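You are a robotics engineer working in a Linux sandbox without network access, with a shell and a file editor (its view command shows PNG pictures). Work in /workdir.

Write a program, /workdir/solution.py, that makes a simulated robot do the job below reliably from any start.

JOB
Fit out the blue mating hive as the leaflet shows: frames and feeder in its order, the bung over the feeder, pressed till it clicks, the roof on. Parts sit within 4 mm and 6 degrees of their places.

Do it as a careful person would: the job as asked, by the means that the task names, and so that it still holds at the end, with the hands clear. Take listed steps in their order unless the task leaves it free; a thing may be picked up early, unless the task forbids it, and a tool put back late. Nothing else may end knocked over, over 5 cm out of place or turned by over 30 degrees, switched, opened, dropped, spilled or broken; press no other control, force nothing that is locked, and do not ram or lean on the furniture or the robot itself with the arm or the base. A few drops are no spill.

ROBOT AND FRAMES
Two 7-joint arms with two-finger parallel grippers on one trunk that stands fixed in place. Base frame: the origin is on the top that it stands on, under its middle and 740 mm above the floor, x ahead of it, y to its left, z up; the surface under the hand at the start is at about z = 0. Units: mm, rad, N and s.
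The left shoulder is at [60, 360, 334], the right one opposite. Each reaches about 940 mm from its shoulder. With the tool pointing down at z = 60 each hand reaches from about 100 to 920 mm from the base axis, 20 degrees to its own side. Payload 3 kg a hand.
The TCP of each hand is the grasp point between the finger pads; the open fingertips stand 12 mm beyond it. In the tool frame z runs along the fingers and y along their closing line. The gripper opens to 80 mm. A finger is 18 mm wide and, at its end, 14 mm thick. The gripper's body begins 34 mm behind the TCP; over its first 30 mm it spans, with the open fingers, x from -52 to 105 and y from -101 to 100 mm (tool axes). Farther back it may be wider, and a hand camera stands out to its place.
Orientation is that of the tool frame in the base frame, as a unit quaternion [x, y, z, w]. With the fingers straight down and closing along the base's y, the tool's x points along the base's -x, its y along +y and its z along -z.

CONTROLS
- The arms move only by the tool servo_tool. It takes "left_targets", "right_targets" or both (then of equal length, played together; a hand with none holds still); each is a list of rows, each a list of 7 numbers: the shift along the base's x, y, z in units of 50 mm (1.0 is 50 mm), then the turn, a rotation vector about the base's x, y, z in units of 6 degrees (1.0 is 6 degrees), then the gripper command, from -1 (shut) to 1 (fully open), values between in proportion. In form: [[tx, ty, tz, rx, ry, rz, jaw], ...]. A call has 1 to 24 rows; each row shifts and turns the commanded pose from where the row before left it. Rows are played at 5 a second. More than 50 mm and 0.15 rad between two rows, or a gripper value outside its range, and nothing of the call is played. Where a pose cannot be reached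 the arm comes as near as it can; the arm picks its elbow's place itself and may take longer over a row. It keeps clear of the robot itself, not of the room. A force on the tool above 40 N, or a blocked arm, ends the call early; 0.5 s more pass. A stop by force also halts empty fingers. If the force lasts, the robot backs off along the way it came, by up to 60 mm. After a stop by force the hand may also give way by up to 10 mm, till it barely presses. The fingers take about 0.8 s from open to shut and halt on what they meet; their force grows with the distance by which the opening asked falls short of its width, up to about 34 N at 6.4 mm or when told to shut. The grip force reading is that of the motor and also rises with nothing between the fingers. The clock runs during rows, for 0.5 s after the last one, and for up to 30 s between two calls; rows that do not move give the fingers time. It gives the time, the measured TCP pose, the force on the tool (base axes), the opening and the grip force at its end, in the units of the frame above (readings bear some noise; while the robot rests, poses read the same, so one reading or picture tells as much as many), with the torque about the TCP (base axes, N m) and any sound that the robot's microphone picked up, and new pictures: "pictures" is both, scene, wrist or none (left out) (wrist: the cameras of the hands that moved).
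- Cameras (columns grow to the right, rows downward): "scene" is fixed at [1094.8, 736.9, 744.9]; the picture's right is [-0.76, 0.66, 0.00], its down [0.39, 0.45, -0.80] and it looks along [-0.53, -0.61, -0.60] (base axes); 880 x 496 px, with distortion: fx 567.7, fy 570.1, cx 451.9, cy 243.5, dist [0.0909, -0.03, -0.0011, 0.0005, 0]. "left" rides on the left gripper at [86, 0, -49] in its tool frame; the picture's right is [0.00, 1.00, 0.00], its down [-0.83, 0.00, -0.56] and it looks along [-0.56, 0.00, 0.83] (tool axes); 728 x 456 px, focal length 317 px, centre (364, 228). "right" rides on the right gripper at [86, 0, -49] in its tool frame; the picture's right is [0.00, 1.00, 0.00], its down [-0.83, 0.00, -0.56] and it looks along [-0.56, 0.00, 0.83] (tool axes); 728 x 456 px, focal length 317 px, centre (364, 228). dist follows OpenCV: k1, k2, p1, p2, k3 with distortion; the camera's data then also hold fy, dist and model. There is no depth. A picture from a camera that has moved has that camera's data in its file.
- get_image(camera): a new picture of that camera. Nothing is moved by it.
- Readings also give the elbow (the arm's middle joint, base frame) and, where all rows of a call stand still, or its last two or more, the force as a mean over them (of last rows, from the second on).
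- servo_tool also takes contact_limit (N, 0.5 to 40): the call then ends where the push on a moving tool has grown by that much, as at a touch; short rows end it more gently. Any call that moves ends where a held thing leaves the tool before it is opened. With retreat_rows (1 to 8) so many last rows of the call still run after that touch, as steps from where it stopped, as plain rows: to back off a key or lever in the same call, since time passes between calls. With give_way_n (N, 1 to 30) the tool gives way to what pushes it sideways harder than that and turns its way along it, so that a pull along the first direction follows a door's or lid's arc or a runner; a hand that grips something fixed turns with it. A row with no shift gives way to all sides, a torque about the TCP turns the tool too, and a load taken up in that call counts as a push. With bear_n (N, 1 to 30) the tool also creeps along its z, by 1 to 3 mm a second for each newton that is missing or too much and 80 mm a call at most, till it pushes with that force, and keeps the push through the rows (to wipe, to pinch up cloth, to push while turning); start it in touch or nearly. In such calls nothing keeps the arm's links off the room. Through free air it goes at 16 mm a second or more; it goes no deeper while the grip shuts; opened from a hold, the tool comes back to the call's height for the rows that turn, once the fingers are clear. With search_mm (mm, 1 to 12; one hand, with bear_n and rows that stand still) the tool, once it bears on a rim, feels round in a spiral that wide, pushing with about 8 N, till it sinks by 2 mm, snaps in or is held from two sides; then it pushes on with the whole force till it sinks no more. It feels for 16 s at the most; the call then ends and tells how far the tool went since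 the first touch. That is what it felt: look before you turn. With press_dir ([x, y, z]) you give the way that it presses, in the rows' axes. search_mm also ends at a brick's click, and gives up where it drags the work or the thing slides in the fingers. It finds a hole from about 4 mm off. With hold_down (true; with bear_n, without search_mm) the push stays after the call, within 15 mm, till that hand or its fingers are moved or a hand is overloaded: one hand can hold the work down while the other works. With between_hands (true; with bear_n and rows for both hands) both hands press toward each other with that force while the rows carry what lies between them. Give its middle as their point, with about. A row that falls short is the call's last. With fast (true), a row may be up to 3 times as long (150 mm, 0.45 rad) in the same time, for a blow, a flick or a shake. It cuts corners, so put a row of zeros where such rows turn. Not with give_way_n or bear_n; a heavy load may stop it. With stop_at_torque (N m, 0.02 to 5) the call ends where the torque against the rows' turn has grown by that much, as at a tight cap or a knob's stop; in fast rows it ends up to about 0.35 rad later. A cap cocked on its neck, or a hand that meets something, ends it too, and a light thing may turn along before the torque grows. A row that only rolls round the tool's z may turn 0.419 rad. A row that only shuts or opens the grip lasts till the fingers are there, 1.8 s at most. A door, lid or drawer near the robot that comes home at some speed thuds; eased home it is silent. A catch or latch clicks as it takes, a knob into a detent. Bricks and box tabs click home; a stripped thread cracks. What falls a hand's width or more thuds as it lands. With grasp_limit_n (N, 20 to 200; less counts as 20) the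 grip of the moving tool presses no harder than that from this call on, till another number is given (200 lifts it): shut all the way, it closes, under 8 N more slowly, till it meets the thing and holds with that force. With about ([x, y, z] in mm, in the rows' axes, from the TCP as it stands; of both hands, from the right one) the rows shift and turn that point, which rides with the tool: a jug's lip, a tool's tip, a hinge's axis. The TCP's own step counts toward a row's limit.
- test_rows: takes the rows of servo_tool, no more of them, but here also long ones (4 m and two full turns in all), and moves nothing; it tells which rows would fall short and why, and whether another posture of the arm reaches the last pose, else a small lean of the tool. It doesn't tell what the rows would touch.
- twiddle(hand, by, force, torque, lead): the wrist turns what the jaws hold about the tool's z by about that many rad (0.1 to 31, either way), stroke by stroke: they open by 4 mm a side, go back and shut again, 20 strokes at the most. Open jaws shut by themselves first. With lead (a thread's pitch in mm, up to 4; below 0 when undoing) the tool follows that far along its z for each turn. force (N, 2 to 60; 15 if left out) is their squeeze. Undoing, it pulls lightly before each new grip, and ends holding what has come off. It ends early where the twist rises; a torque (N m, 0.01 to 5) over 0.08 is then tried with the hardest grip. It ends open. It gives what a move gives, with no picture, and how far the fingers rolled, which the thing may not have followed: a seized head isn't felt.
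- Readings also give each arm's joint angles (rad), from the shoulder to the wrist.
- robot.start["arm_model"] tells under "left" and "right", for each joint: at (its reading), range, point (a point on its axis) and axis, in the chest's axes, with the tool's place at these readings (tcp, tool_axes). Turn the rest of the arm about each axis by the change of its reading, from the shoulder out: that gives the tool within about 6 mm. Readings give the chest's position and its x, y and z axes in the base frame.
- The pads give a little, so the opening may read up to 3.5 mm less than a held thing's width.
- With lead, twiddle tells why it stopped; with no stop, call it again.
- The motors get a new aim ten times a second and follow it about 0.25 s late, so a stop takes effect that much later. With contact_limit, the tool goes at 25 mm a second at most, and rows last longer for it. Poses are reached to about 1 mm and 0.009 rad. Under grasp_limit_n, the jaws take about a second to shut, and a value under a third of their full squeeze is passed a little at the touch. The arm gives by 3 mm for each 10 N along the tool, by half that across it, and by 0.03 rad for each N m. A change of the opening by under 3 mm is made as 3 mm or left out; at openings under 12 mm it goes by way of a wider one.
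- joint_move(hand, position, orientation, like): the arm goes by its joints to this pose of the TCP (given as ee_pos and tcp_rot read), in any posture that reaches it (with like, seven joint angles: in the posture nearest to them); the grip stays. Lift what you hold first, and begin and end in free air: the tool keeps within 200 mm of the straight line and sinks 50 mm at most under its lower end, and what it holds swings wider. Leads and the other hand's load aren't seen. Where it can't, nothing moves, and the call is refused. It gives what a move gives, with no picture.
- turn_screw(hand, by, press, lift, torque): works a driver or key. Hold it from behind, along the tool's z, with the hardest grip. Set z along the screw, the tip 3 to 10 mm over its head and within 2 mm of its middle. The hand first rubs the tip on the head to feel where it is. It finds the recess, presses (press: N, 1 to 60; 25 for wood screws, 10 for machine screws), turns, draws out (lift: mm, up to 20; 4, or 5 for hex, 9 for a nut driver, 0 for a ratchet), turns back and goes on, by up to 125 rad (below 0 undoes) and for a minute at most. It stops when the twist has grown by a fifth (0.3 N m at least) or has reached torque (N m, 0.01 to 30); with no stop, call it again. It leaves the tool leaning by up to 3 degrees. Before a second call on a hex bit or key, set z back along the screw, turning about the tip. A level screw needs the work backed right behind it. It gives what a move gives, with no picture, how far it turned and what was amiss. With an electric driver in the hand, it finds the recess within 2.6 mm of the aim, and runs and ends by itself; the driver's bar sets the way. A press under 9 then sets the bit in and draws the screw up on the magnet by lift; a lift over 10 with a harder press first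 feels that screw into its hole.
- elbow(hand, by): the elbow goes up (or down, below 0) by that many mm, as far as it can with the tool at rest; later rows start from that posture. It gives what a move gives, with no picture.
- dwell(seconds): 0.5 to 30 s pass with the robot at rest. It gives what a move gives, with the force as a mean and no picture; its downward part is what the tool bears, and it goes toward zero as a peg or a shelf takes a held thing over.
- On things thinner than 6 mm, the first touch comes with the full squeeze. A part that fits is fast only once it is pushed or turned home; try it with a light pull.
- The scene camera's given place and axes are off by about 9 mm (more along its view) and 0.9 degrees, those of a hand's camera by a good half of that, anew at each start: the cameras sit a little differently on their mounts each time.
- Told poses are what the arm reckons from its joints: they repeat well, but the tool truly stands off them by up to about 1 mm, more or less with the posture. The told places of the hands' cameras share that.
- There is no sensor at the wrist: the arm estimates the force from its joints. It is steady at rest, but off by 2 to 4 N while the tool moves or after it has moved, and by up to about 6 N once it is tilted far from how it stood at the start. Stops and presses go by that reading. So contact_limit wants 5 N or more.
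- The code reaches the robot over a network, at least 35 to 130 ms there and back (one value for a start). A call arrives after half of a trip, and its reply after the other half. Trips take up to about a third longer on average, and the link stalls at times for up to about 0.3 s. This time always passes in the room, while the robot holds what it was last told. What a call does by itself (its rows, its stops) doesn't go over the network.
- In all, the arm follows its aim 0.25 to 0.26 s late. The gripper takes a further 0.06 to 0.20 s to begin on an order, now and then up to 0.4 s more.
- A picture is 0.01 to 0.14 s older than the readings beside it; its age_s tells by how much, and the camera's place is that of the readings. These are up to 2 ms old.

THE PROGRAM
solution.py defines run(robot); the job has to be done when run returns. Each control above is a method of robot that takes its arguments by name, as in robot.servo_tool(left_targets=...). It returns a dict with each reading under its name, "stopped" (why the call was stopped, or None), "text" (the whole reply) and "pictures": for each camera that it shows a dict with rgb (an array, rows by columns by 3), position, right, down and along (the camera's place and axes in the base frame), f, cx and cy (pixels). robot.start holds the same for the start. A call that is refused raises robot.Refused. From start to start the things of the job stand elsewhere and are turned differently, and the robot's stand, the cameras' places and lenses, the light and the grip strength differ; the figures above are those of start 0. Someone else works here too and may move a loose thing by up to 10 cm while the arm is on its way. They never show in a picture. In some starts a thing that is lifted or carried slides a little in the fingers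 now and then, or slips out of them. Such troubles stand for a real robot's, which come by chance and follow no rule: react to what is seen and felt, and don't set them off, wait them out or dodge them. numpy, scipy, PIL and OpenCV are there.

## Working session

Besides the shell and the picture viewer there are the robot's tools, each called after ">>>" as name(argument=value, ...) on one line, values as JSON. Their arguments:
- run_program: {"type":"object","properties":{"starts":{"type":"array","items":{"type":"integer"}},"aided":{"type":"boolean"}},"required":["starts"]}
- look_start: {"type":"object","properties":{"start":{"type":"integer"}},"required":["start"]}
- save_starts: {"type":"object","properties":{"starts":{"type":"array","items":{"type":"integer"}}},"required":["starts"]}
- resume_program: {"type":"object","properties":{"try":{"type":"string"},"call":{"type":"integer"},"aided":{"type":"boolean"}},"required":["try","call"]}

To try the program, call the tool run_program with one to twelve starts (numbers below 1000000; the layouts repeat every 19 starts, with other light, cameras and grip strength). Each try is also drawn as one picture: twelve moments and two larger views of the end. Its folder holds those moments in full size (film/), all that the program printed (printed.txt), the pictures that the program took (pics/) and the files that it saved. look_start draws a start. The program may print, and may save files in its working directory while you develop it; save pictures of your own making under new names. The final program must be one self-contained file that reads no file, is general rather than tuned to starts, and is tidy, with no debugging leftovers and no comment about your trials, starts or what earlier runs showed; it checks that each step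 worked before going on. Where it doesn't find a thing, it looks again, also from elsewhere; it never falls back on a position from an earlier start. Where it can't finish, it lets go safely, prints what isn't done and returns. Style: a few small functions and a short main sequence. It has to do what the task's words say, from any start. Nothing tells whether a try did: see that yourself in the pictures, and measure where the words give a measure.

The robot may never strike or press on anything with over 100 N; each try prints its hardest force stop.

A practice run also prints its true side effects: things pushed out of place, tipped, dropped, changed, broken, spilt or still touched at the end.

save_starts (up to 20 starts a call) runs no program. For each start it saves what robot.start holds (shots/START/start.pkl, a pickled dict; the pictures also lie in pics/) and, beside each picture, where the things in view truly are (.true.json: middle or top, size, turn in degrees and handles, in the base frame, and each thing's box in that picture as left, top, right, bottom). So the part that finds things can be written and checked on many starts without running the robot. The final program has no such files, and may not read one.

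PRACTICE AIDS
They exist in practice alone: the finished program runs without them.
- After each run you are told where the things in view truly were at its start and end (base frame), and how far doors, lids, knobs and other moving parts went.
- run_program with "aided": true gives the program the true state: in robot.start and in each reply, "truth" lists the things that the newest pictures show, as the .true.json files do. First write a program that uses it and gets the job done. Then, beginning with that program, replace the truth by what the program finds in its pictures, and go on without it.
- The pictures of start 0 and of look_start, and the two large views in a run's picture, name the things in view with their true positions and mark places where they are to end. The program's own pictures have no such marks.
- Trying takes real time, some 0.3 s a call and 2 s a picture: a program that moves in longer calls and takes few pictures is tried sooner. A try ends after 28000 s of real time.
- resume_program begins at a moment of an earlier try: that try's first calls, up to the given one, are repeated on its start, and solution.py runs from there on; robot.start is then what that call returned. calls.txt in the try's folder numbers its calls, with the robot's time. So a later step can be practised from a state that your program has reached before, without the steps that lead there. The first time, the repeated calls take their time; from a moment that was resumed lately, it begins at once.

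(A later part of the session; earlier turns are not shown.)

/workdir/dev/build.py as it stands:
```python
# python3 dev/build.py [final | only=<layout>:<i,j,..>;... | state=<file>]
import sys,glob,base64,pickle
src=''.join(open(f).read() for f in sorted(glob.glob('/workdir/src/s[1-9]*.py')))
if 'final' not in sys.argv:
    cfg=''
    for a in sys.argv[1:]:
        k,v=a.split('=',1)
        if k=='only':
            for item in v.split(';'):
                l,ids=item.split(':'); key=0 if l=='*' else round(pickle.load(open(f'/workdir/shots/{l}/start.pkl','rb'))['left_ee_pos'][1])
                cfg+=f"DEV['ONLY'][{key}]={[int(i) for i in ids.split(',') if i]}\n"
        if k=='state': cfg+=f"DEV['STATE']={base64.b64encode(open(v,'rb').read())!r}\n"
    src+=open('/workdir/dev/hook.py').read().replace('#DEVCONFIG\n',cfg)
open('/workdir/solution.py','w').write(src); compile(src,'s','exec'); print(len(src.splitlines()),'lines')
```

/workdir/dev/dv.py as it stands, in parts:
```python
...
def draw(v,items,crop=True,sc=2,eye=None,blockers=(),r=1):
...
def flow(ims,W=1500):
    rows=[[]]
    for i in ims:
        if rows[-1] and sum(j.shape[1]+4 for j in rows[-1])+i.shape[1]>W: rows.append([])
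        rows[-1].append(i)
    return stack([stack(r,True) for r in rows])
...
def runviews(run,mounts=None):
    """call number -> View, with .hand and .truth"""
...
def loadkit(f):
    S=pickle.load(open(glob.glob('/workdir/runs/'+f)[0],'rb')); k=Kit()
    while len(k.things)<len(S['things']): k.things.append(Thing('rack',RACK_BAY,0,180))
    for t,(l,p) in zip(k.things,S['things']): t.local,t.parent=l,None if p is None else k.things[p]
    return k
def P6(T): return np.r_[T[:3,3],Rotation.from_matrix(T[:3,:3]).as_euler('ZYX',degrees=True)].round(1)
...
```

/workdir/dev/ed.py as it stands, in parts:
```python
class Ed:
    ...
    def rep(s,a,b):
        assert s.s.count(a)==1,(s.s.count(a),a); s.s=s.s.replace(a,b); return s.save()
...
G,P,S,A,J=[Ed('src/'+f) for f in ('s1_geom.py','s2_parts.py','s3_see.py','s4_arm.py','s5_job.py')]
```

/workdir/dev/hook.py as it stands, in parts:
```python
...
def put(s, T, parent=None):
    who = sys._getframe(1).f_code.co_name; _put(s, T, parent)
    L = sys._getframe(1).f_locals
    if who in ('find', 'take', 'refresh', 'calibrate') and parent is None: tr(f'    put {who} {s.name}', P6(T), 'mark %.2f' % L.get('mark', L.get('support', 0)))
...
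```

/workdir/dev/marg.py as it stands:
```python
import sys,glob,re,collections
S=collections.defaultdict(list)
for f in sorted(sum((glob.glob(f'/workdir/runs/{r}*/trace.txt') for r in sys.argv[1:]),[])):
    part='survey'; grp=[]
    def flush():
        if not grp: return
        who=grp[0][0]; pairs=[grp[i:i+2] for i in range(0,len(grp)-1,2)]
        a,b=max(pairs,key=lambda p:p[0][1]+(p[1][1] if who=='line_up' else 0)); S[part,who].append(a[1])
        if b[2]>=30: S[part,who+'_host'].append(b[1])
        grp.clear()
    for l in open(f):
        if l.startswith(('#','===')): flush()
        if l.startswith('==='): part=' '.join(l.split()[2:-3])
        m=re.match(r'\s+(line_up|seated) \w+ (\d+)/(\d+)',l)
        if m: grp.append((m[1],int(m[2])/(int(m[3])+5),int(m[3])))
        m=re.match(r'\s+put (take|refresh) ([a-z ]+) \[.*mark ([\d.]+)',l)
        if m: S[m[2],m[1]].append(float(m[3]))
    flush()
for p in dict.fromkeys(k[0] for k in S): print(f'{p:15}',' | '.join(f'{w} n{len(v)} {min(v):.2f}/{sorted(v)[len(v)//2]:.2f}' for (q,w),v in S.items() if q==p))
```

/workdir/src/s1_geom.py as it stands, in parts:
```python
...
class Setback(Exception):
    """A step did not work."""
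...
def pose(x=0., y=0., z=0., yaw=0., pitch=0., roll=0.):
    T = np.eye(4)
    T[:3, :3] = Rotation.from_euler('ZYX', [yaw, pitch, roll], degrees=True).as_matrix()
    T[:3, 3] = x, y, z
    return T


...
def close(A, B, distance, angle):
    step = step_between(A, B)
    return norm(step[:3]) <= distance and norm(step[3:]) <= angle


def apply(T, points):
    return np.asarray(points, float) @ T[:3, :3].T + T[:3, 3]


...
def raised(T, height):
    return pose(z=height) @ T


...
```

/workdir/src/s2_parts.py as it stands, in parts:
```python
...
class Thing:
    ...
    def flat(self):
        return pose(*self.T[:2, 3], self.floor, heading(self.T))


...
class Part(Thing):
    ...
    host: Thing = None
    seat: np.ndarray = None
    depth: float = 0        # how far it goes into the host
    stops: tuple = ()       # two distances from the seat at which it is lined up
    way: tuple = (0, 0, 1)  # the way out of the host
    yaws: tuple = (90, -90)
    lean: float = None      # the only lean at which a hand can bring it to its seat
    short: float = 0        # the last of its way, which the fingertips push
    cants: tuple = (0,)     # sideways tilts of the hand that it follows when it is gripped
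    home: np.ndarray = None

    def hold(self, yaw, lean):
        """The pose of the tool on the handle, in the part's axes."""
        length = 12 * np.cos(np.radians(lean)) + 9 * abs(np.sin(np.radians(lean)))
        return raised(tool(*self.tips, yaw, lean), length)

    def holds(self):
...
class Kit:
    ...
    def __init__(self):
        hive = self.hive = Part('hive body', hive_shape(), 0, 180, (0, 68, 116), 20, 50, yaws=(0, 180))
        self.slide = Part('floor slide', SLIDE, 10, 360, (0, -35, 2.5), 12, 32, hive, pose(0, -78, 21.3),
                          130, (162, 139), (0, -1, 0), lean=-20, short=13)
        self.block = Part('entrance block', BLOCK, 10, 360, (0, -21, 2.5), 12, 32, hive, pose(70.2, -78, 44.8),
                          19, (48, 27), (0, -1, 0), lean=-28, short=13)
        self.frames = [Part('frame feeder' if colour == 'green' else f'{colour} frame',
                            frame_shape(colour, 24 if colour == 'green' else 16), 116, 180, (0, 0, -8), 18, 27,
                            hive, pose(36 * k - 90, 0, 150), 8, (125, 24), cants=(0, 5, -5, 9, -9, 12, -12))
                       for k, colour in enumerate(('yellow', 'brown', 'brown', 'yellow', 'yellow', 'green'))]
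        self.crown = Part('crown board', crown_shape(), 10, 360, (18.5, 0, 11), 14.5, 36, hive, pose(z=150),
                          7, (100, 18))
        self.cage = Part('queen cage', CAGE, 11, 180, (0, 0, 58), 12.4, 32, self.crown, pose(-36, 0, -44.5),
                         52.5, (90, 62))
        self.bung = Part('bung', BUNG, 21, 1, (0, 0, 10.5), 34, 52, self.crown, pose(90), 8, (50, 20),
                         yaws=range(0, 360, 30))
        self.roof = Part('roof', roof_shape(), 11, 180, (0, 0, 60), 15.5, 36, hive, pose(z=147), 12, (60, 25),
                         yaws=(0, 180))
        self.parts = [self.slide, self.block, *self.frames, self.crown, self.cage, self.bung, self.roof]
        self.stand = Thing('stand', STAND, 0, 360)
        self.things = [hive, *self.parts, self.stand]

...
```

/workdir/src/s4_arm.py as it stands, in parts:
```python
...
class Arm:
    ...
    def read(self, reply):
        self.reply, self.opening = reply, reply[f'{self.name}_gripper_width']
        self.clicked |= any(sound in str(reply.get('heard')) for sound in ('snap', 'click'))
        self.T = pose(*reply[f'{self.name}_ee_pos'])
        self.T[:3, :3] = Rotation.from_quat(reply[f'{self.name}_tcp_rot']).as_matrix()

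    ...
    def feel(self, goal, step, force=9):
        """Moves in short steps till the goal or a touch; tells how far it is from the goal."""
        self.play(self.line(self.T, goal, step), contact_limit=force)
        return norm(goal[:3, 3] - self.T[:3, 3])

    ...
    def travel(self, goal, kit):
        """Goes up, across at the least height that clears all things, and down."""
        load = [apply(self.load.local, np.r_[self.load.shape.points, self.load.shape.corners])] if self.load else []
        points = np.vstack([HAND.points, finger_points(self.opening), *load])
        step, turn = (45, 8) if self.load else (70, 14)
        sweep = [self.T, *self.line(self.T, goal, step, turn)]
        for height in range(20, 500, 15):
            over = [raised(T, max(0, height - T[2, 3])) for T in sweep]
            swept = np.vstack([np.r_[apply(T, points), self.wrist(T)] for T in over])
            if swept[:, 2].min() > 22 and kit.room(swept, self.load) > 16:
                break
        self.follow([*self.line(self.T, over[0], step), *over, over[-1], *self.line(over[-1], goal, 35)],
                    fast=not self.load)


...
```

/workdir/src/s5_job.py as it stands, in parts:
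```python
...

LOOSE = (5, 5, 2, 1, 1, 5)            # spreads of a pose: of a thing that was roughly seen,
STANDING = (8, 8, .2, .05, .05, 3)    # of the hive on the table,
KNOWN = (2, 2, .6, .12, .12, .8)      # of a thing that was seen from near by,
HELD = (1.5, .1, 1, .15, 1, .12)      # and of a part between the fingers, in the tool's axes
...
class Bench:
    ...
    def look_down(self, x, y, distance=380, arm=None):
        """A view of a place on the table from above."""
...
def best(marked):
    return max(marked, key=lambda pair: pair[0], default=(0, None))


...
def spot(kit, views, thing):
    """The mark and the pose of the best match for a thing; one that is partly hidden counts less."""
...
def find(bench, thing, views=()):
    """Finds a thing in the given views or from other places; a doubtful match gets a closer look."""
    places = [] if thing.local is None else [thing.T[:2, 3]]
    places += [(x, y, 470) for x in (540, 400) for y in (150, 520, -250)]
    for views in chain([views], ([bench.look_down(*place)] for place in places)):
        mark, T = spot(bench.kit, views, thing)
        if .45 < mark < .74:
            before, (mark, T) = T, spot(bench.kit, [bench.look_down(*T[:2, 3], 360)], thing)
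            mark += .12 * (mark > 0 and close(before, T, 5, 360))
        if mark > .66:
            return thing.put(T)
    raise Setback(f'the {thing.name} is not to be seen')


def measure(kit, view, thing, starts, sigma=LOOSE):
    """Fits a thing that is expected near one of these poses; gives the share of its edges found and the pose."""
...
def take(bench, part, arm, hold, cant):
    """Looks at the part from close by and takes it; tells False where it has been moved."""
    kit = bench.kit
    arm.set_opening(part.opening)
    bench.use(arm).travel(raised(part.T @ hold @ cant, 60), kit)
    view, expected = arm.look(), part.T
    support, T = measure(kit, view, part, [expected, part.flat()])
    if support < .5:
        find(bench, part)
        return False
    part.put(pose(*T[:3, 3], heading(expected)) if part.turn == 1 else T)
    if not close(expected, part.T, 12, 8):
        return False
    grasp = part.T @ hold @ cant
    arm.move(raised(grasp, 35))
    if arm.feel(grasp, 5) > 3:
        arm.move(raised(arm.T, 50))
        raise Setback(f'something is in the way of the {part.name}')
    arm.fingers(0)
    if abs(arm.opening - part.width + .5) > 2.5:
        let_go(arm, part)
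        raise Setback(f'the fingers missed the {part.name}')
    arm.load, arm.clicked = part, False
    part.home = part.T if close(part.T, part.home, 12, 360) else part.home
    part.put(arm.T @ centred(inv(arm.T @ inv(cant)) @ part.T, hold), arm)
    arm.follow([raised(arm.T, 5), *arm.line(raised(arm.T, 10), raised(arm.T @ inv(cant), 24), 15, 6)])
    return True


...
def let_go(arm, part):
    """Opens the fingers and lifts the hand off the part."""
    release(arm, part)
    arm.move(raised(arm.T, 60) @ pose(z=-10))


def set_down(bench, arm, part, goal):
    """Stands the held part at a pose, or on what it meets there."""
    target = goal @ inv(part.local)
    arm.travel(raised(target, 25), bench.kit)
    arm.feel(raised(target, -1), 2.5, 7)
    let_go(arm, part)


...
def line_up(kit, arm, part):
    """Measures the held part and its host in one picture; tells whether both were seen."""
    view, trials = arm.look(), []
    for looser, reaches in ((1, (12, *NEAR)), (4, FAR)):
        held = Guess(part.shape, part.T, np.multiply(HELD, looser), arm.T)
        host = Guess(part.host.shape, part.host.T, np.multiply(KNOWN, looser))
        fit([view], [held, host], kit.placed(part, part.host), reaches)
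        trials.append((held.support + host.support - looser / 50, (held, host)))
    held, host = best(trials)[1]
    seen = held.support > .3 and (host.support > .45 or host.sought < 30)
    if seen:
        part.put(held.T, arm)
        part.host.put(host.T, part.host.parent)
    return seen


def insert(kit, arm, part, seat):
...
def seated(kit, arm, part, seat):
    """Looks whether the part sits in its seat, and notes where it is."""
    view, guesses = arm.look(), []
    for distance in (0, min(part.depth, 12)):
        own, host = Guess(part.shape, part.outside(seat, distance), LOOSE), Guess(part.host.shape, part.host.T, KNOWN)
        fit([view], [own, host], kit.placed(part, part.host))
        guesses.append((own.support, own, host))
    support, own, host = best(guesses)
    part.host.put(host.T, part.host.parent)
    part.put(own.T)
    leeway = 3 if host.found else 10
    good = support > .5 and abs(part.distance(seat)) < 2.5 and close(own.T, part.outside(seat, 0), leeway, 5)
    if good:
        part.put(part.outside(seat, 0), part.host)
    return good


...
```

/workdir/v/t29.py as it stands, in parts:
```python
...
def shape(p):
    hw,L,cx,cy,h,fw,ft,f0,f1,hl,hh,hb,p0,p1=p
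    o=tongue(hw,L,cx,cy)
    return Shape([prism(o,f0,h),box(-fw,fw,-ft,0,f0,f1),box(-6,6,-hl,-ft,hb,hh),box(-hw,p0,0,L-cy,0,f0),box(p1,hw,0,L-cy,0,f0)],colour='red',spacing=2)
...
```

```bash
cd /workdir && export OMP_NUM_THREADS=1 && python3 dev/marg.py 009; cat dev/ed.py dev/mocks.sh; cat dev/mock.py | head -150
```

```text
floor slide     take n11 0.74/0.85 | line_up n18 0.78/0.84 | line_up_host n18 0.79/0.83 | seated n6 0.70/0.88 | seated_host n6 0.92/0.96
entrance block  take n12 0.50/0.92 | line_up n15 0.33/0.86 | line_up_host n15 0.71/0.91 | seated n10 0.36/0.49 | seated_host n10 0.84/0.90
yellow frame    take n12 0.90/0.95 | line_up n25 0.79/0.92 | line_up_host n25 0.72/0.86 | seated n12 0.86/0.94 | seated_host n12 0.86/0.91
brown frame     take n9 0.84/0.90 | line_up n16 0.63/0.88 | line_up_host n16 0.83/0.89 | seated n8 0.82/0.88 | seated_host n8 0.80/0.91
frame feeder    take n4 0.93/0.95 | line_up n8 0.69/0.85 | line_up_host n8 0.76/0.90 | seated n4 0.89/0.93 | seated_host n4 0.89/0.92
crown board     take n4 0.91/0.93 | line_up n9 0.74/0.82 | line_up_host n9 0.55/0.89 | seated n4 0.80/0.92 | seated_host n4 0.88/0.94 | refresh n7 0.92/0.98
queen cage      take n4 0.85/0.89 | line_up n9 0.85/0.91 | line_up_host n9 0.71/0.79 | seated n4 0.72/0.82 | seated_host n4 0.75/0.85
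bung            take n4 0.81/0.86 | line_up n8 0.71/0.78 | line_up_host n8 0.61/0.82 | seated n4 0.90/0.92 | seated_host n4 0.77/0.88
hive body       refresh n13 0.91/0.98 | take n1 0.96/0.96
roof            take n4 0.93/0.95 | line_up n8 0.88/0.91 | seated n4 0.93/0.95
class Ed:
    def __init__(s,p): s.p='/workdir/'+p; s.s=open(s.p).read()
    def rep(s,a,b):
        assert s.s.count(a)==1,(s.s.count(a),a); s.s=s.s.replace(a,b); return s.save()
    def between(s,a,b,new):
        i=s.s.index(a); j=s.s.index(b,i) if b else len(s.s); s.s=s.s[:i]+new+s.s[j:]; return s.save()
    def save(s): open(s.p,'w').write(s.s); return s
G,P,S,A,J=[Ed('src/'+f) for f in ('s1_geom.py','s2_parts.py','s3_see.py','s4_arm.py','s5_job.py')]
#!/bin/bash
cd /workdir; export OMP_NUM_THREADS=1; a=("$@"); n=$(( (${#a[@]}+1)/2 ))
(timeout 570 python3 dev/mock.py ${a[@]:0:$n} > v/m1.txt 2>&1 &  timeout 570 python3 dev/mock.py ${a[@]:$n} > v/m2.txt 2>&1; wait); cat v/m1.txt v/m2.txt | grep -v -e ' grip ' -e ' seat ' -e ' down ' -e '== start' | cut -c1-130
# kinematic mock of the robot, for logic checks only
exec(open('/workdir/dev/dv.py').read())
cv2.setNumThreads(1)
BLUE,WOOD,DARK,WHITE=(110,145,165),(195,135,70),(25,22,20),(235,222,195)
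def model(n):
    if n=='hive':
        S=[(b,BLUE) for b in [box(-134,134,-78,-69.3,12,157),box(-134,134,69.3,78,12,157),box(-134,-124.8,-78,78,12,157),box(124.8,134,-78,78,12,157)]]
        S+=[(b,(85,115,130)) for b in [box(-133,133,-77.9,-58,12,138),box(-133,133,58,77.9,12,138),box(-133,-118,-77,77,12,149),box(118,133,-77,77,12,149)]]
        S+=[(box(x+9.5,x+26.5 if x<90 else 120,*sorted((58.1*e,69*e)),130,149),(100,130,150)) for x in range(-126,91,36) for e in (-1,1)]
        return S+[(box(-130,130,-70,70,12.5,20),(90,80,70)),(box(-76.2,76.2,-78.05,-77,20.2,29.5),DARK),(box(34.6,105.8,-78.05,-77,44,61.6),DARK),(box(28.4,112,-95.5,-78,38,44),WOOD)]
    if n=='slide': return [(b,WHITE) for b in [prism(tongue(75.5,130,3.4,8),0,7.2),box(-40,40,-5,0,0,13),box(-6,6,-46,-5,0,21.5)]]
    if n=='block': return [(b,(180,62,44)) for b in [prism(tongue(35,19,2.6,3),9.5,13),prism(tongue(35,16.6,2.6,1),9.5,16),box(-35,10,0,18.5,0,9.5),box(26,35,0,18.5,0,9.5),box(-38.8,38.8,-4,0,9.5,20),box(-6,6,-28.8,-4,0,17.8)]]
    if n in('yellow','brown','green'):
        c=dict(yellow=(235,195,80),brown=(90,56,38),green=(75,130,60))[n]; t=12 if n=='green' else 8
        return [(box(-9,9,-67,67,-10,0),c),(box(-t,t,-53,53,-94,-10),tuple(.6*np.array(c)))]
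    if n=='crown': return [(box(-124,124,-68.5,68.5,0,8),WOOD),(box(11.3,25.8,-34,34,8,28),(170,112,58)),(box(-42.8,-29.2,-17.2,17.2,7,8.05),DARK),(prism(circle(90,12.7),7,8.05),DARK)]
    if n=='cage': return [(b,(225,105,35)) for b in [box(-6.5,6.5,-17,17,0,52.5),box(-11,11,-22,22,52.5,55.4),box(-6.2,6.2,-16,16,55.4,72)]]
    if n=='bung': return [(prism(circle(0,17),8,21.5),(85,52,33)),(prism(circle(0,12.5),0,8),(85,52,33))]
    if n=='stand': return [(b+[40,0,0],c) for b,c in [(box(-35,35,-24,24,0,66),(180,112,55)),(box(-120,40,-28,28,10,18),(150,95,48)),(box(-135,135,-190,35,0,10),(85,82,62)),(box(-17.5,17.5,-7,7,65,66.05),DARK)]]
    if n=='roof': return [(prism([(-92,22),(92,22),(92,24),(0,57),(-92,24)],-146,146,YZ),(135,118,92)),(box(-60,60,-7.7,7.7,54,78),WOOD),(box(-140,140,-86,86,0,22),BLUE)]
    if n=='rack': return [(box(-142,102,55,71,-116,-10),(160,100,50)),(box(-142,102,-71,-55,-116,-10),(160,100,50))]
    if n=='leaflet': return [(prism([(-96,0),(96,0),(70,265)],-210,210,YZ),WHITE)]
    if n=='mat': return [(box(-140,140,-80,80,0,10),(85,82,62))]
    if n=='finger': return [(box(-9,9,0,14,-3,12),(30,28,26)),(prism([(0,-3),(14,-3),(29,-30),(4,-30)],-11,11,YZ),(170,160,150))]
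class Obj:
    def __init__(s,n,T):
        s.n,s.T,s.host=n,T,None; s.solids=[(b.reshape(-1,3),np.unique(ConvexHull(b.reshape(-1,3)).equations.round(6),axis=0),np.array(c,np.float32)) for b,c in model(n)]
    def depth(s,P):
        L=apply(inv(s.T),P).T; return max(-(p[:,:3]@L+p[:,3:]).max(0).min() for _,p,_ in s.solids)
U,Vv=np.meshgrid((np.arange(728)-363.5)/317,(np.arange(456)-227.5)/317); RAY=np.dstack([U,Vv,np.ones_like(U)]).astype(np.float32)
def render(objs,eye,rng):
    d=RAY@eye[2,:3].astype(np.float32); Z=np.where(d<-1e-3,-eye[2,3]/np.minimum(d,-1e-3),1e5).astype(np.float32); im=np.empty((456,728,3),np.float32); im[:]=(170,122,68)
    for o in objs:
        E=inv(o.T)@eye
        for c,p,col in o.solids:
            q=apply(inv(E),c)
            if (q[:,2]<5).all(): continue
            if (q[:,2]<5).any(): a,b=np.array([0,0]),np.array([728,456])
            else:
                px=q[:,:2]/q[:,2:]*317+(363.5,227.5); a=np.maximum(px.min(0)-1,0).astype(int); b=np.minimum(px.max(0)+2,(728,456)).astype(int)
            if (b<=a).any(): continue
            sl=np.s_[a[1]:b[1],a[0]:b[0]]; R=RAY[sl]; n=(p[:,:3]@E[:3,:3]).astype(np.float32); off=(p[:,:3]@E[:3,3]+p[:,3]).astype(np.float32)
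            ent=np.zeros(R.shape[:2],np.float32); lv=np.full(R.shape[:2],1e9,np.float32); face=np.zeros(R.shape[:2],np.int8)
            for k in range(len(p)):
                s=R[0,:,0]*n[k,0]+(R[:,0,1]*n[k,1]+n[k,2]+1e-9)[:,None]; s[s==0]=1e-9; t=-off[k]/s
                m=(s<0)&(t>ent); ent[m]=t[m]; face[m]=k; lv=np.where(s>0,np.minimum(lv,t),lv)
            m=(ent<lv)&(ent<Z[sl])&(ent>1); N=p[:,:3]@o.T[:3,:3].T; sh=(.68+.32*N@[.25,.35,.9]).astype(np.float32)
            Z[sl][m]=ent[m]; im[sl][m]=col*sh[face[m]][:,None]
    return (cv2.GaussianBlur(im,(0,0),.8)+rng.normal(0,1.5,im.shape).astype(np.float32)).clip(0,255).astype(np.uint8)
HANDLE=dict(hive=((0,68,125),20),slide=((0,-30,12),12),block=((0,-19,10),12),yellow=((0,0,-4),18),brown=((0,0,-4),18),green=((0,0,-4),18),crown=((18.5,0,20),14.5),cage=((0,0,65),12.4),bung=((0,0,16),34),roof=((0,0,68),15.5))
class Mock:
    class Refused(Exception): pass
    def __init__(s,start,hook=None):
        s.rng=np.random.default_rng(start); d=pickle.load(open(f'/workdir/shots/{start%19}/start.pkl','rb')); s.t=0; s.calls=0; s.pics=0; s.hook=hook; s.notes=[]
        s.objs=[Obj(n,T) for n,T in truth(start)]; s.by={o.n:o for o in s.objs}
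        s.objs+=[Obj('rack',s.by['green'].T.copy()),Obj('mat',pose(595,s.by['slide'].T[1,3]+90,0,90)),Obj('mat',s.by['crown'].T@pose(-30,10,-10))]; s.objs+=[Obj('leaflet',pose(219,s.by['stand'].T[1,3]-45,0,90))]; s.fing=[Obj('finger',np.eye(4)) for _ in range(2)]
        s.A={}
        for h,side in (('left',1),('right',-1)):
            s.A[h]=dict(side=side,cmd=tool(*d[h+'_ee_pos']),T=tool(*d[h+'_ee_pos']),w=80.,load=None,yaw=0.,mount=CAMERA@twist(s.rng.normal(0,1,6)*[3,3,8,.35,.35,.35]))
        s.start=s.reply(None); s.start['pictures']={h:s.picture(h,False) for h in s.A}
    def note(s,*a):
        t=' '.join(map(str,a))
        if not s.notes or s.notes[-1]!=t: s.notes.append(t); print('   MOCK t=%.0f'%s.t,t)
    def picture(s,h,draw=True):
        a=s.A[h]; E=a['T']@CAMERA
        for f,turn in zip(s.fing,(0,180)): f.T=a['T']@pose(yaw=turn)@pose(y=a['w']/2)
        s.last=render(s.objs+s.fing,a['T']@a['mount'],s.rng) if draw else None
        return dict(rgb=s.last,position=E[:3,3],right=E[:3,0],down=E[:3,1],along=E[:3,2],f=317.,cx=364.,cy=228.)
    def get_image(s,camera): s.t+=.1; s.pics+=1; return dict(pictures={camera:s.picture(camera)})
    def reply(s,stopped,text=''):
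        r=dict(stopped=stopped,text=text,time_s=s.t,heard=text or None)
        for h,a in s.A.items():
            b=np.degrees(np.arctan2(a['T'][1,3]-360*a['side'],a['T'][0,3]-60))
            r.update({h+'_ee_pos':a['T'][:3,3].round(1),h+'_tcp_rot':Rotation.from_matrix(a['T'][:3,:3]).as_quat().round(3),h+'_gripper_width':a['w']-(.5 if a['load'] else 0),h+'_force':[0,0,0],h+'_ft_torque':[0,0,0],h+'_grip_force':0,h+'_joint angles':[0]*6+[a['side']*np.radians(a['yaw']-b)]})
        return r
    def moveobj(s,o,T):
        D=T@inv(o.T); o.T=T
        for q in s.objs:
            if q.host is o: s.moveobj(q,D@q.T)
    def seats(s,o):
        H,C=s.by['hive'],s.by['crown']
        if o.n in('yellow','brown','green'): return H,[pose(x,0,150,y) for x in range(-90,91,36) for y in (0,180)]
        return dict(slide=(H,[pose(0,-78,21.3)]),block=(H,[pose(70.2,-78,44.8)]),crown=(H,[pose(z=150)]),cage=(C,[pose(-36,0,-44.5,y) for y in (0,180)]),bung=(C,[pose(90)]),roof=(H,[pose(z=146,yaw=y) for y in (0,180)]),hive=(H,[]))[o.n]
    def release(s,o):
        H,S=s.seats(o)
        for seat in S:
            e=untwist(inv(H.T@seat)@o.T)
            if norm(e[:3])<17 and (norm(e[3:])<6 or o.n=='bung'):
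                s.note('seat',o.n,seat[0,3],e.round(1)); o.host=H; o.T=H.T@seat@pose(y=min(0,e[1]) if o.n in('slide','block') else 0); return
        z=FLOOR[o.n] if o.n not in('yellow','brown','green','bung','cage') else o.T[2,3]
        if o.n=='block' and s.by['crown'].depth(apply(o.T,[[0,0,0]])*[1,1,0]+[0,0,14])>0: z=18
        s.note('down',o.n,o.T[:3,3].round(0),round(heading(o.T)),'drop %.1f'%(o.T[2,3]-z)); s.moveobj(o,pose(*o.T[:2,3],z,heading(o.T)))
    def servo_tool(s,left_targets=None,right_targets=None,fast=False,contact_limit=None,bear_n=None,search_mm=None,**kw):
        h='left' if left_targets else 'right'; a=s.A[h]; rows=left_targets or right_targets; s.calls+=1; s.t+=.6; assert len(rows)<=24; json.dumps(rows); stopped=None
        for r in rows:
            r=np.array(r); k=3 if fast else 1; assert norm(r[:3])<=k and norm(r[3:6])*6<=8.59*k and abs(r[6])<=1,r
            T=a['cmd'].copy(); T[:3,3]+=r[:3]*50; T[:3,:3]=twist(np.r_[0,0,0,r[3:6]*6])[:3,:3]@T[:3,:3]; a['cmd']=T
            s.t+=max(.2,norm(r[:3])*2 if contact_limit else 0); old=a['T']
            if norm(r[:6])>1e-6: a['T']=T@twist(s.rng.normal(0,1,6)*[.15,.15,.15,.05,.05,.05])
            a['yaw']+=wrap(tool_angles(T)[0]-a['yaw']); sh=np.array([60,360*a['side'],334]); rel=a['side']*(a['yaw']-np.degrees(np.arctan2(T[1,3]-sh[1],T[0,3]-60)))
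            x,y,z=apply(inv(T),sh); span=np.hypot(np.hypot(x,y)-88,z+207)
            if not -209<rel<119: s.note('!!wrist',h,round(rel,-1))
            if not 180<span<715: s.note('!!reach',h,round(span,-1))
            if norm(T[:3,3]-s.A['left' if h=='right' else 'right']['T'][:3,3])<330: s.note('!!arms near')
            if a['load']:
                o=a['load']; s.moveobj(o,a['T']@a['grip']); P=apply(o.T,SH[o.n].points); H,S=s.seats(o)
                for q in s.objs:
                    if q is not o and q.host is not o and q.depth(P)>2.5 and not any(norm(apply(inv(H.T@seat),o.T[:3,3])[[0,2] if o.n in('slide','block') else [0,1]])<3 for seat in S) and not(q.n=='stand' and o.n=='cage'): s.note('!!load hits',o.n,q.n)
            w=(r[6]+1)*40
            if abs(w-a['w'])>.5 and (w>a['w'] or not a['load']):
                if norm(r[:6])<1e-6: s.t+=.5
                if a['load']: o=a['load']; a['load']=None; s.release(o)
                elif w<a['w']:
                    for o in s.objs:
                        if o.n in HANDLE:
                            c,wd=HANDLE[o.n]; p=apply(inv(a['T'])@o.T,c)
                            if abs(p[0])<15 and abs(p[1])<(a['w']-wd)/2+.1 and -6<p[2]<14 and w<wd:
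                                G=inv(a['T'])@o.T; ax=G[:3,1 if o.n in('hive','roof') else 0]; ax=ax*np.sign(ax[1])
                                F=pose(*p)@(twist(np.r_[0,0,0,np.degrees(np.cross(ax,[0,1,0]))]) if o.n!='bung' else np.eye(4))@pose(*-p)
                                a['grip']=pose(y=-p[1])@F@G; a['load']=o; o.host=None; w=wd; s.note('grip',h,o.n,p.round(1),tool_angles(T).round(0)); break
                a['w']=w
            P=np.vstack([apply(a['T'],np.vstack([HAND.points,finger_points(a['w'])])),Arm.wrist(type('A',(),dict(shoulder=sh)),a['T'])])
            if P[:,2].min()<3: s.note('!!table')
            for q in s.objs:
                if q is not a['load'] and (dq:=q.depth(P))>0:
                    if q.n in('slide','block') and q.host and a['w']<1:
                        while q.depth(P)>0 and apply(inv(q.host.T),q.T[:3,3])[1]<-78: q.T=q.T@pose(y=.2)
                    elif dq>.7: s.note('!!hand hits',q.n)
            if s.hook and (stopped:=s.hook(s,a)): break
        return s.reply(stopped,'a click' if bear_n and bear_n>20 else '')
    def dwell(s,seconds): s.t+=seconds; return s.reply(None)
if __name__=='__main__':
    for st in map(int,sys.argv[1:]):
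        print('== start',st); m=Mock(st); t=time.time(); run(m)
        print('END',st,'sim %.0f calls %d pics %d real %.0f'%(m.t,m.calls,m.pics,time.time()-t),'seated',sum(o.host is not None for o in m.objs),'warn',sum('!!' in n for n in m.notes)); cv2.imwrite('/workdir/v/mock.png',m.last[...,::-1])
```

```bash
cd /workdir && export OMP_NUM_THREADS=1 && cat > v/t41.py <<'E'
exec(open('dev/dv.py').read())
V=runviews('009_start34'); kit=loadkit('009_start34/state_0_33.pkl'); b=kit.block
ims=[]
for n in (55,59,77,90,57,63):
    for tilt in (1,5,10):
        t=time.time(); s,T=measure(kit,V[n],b,[b.T],(5,5,3,tilt,tilt,5)); print(n,tilt,'%.2f'%s,P6(T),'%.1fs'%(time.time()-t))
    ims.append(draw(V[n],[(b.shape,T)],sc=2))
cv2.imwrite('v/a.png',flow(ims))
E
python3 v/t41.py
```

```text
55 1 0.42 [674.  333.4  10.    8.4   0.1  -0. ] 0.1s
55 5 0.82 [671.  333.7   9.8   8.2  13.9   3.1] 0.1s
55 10 0.80 [670.9 333.7   9.9   8.1  14.5   3. ] 0.1s
59 1 0.43 [674.6 332.8   9.6   7.6   0.3  -0. ] 0.1s
59 5 0.74 [671.2 333.2   9.4   8.   14.2   3.3] 0.1s
59 10 0.74 [671.2 333.2   9.5   8.   14.5   3.3] 0.1s
77 1 0.47 [673.5 339.7  10.1   8.5   0.3  -0. ] 0.1s
77 5 0.83 [671.3 333.3   9.2   7.9  14.4   3.3] 0.1s
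77 10 0.80 [671.2 333.4   9.4   7.8  14.8   3.3] 0.1s
90 1 0.49 [673.8 333.8   9.6  11.3   0.2   0. ] 0.1s
90 5 0.82 [672.4 334.4   9.9   5.2  12.7   1.4] 0.1s
90 10 0.81 [672.3 334.4  10.    5.1  13.1   1.3] 0.1s
57 1 0.83 [672.4 332.6  10.7   7.1   0.3   0. ] 0.1s
57 5 0.87 [672.2 332.9  10.    7.1   2.7   1.2] 0.0s
57 10 0.85 [672.  333.1  10.1   7.2   3.6   1.9] 0.0s
63 1 0.83 [672.3 333.2  11.4   7.    0.3   0.1] 0.1s
63 5 0.86 [672.1 333.7  10.3   7.    3.1   1.8] 0.0s
63 10 0.95 [671.7 333.7  10.2   7.2  11.5   2.1] 0.0s
```

```bash
cd /workdir && export OMP_NUM_THREADS=1 && cp -r src v/src_009 && python3 - <<'E'
exec(open('dev/ed.py').read())
J.rep('''LOOSE = (5, 5, 2, 1, 1, 5)            # spreads of a pose: of a thing that was roughly seen,
''','''LOOSE = (5, 5, 2, 1, 1, 5)            # spreads of a pose: of a thing that was roughly seen,
ASKEW = (5, 5, 4, 7, 7, 5)            # of one that may lean on something,
''')
J.rep('''            before, (mark, T) = T, spot(bench.kit, [bench.look_down(*T[:2, 3], 360)], thing)
            mark += .12 * (mark > 0 and close(before, T, 5, 360))
''','''            x, y, _ = T[:3, 3]
            again, other = spot(bench.kit, [bench.look_down(x, y + 110 * np.sign(y - 200), 360)], thing)
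            mark, T = (mark + again) / 2 + .12 if again and close(T, other, 6, 360) else again, other
''')
J.rep('''    support, T = measure(kit, view, part, [expected, part.flat()])
    if support < .5:
''','''    support, T = measure(kit, view, part, [expected, part.flat()])
    if support < .7:
        support, T = best([(support + .05, T), measure(kit, view, part, [expected, part.flat()], ASKEW)])
    if support < .6:
''')
J.rep("seen = held.support > .3 and","seen = held.support > .53 and")
J.rep('''    part.host.put(host.T, part.host.parent)
    part.put(own.T)
    leeway = 3 if host.found else 10
    good = support > .5 and abs(''','''    part.put(own.T)
    if support < .55:
        raise Setback(f'the {part.name} is not seen in its place')
    part.host.put(host.T, part.host.parent)
    leeway = 3 if host.found else 10
    good = abs(''')
J.rep('''    arm.travel(raised(target, 25), bench.kit)
    arm.feel(raised(target, -1), 2.5, 7)
    let_go(arm, part)
''','''    arm.travel(raised(target, 25 + part.droop), bench.kit)
    above = arm.feel(raised(target, -1), 2.5, 7)
    if part.droop and above > 6:    # it hangs nose down, and lies flat as it is drawn backward
        arm.feel(pose(*goal[:3, 1] * -above) @ target, 2, 15)
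    let_go(arm, part)
''')
P.rep("    cants: tuple = (0,) ","    droop: float = 0        # how far it may swing down about its handle\n    cants: tuple = (0,) ")
P.rep("lean=-20, short=13)","lean=-20, short=13, droop=30)")
P.rep("lean=-28, short=13)","lean=-28, short=13, droop=30)")
A.rep('''        load = [apply(self.load.local, np.r_[self.load.shape.points, self.load.shape.corners])] if self.load else []
''','''        part = self.load
        load = [apply(part.local @ pose(z=-z), np.r_[part.shape.points, part.shape.corners])
                for z in (0, .7 * part.droop)] if part else []
''')
E
grep -n "droop" src/*.py; python3 dev/build.py; dev/mocks.sh 15 0 5 12
```

```text
src/s2_parts.py:93:    droop: float = 0        # how far it may swing down about its handle
src/s2_parts.py:123:                          130, (162, 139), (0, -1, 0), lean=-20, short=13, droop=30)
src/s2_parts.py:125:                          19, (48, 27), (0, -1, 0), lean=-28, short=13, droop=30)
src/s4_arm.py:102:                for z in (0, .7 * part.droop)] if part else []
src/s5_job.py:252:    arm.travel(raised(target, 25 + part.droop), bench.kit)
src/s5_job.py:254:    if part.droop and above > 6:    # it hangs nose down, and lies flat as it is drawn backward
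1186 lines
   MOCK t=16 !!arms near
END 15 sim 407 calls 192 pics 66 real 32 seated 12 warn 1
END 0 sim 384 calls 175 pics 61 real 30 seated 12 warn 0
END 5 sim 405 calls 192 pics 66 real 34 seated 12 warn 0
END 12 sim 369 calls 179 pics 63 real 33 seated 12 warn 0
```

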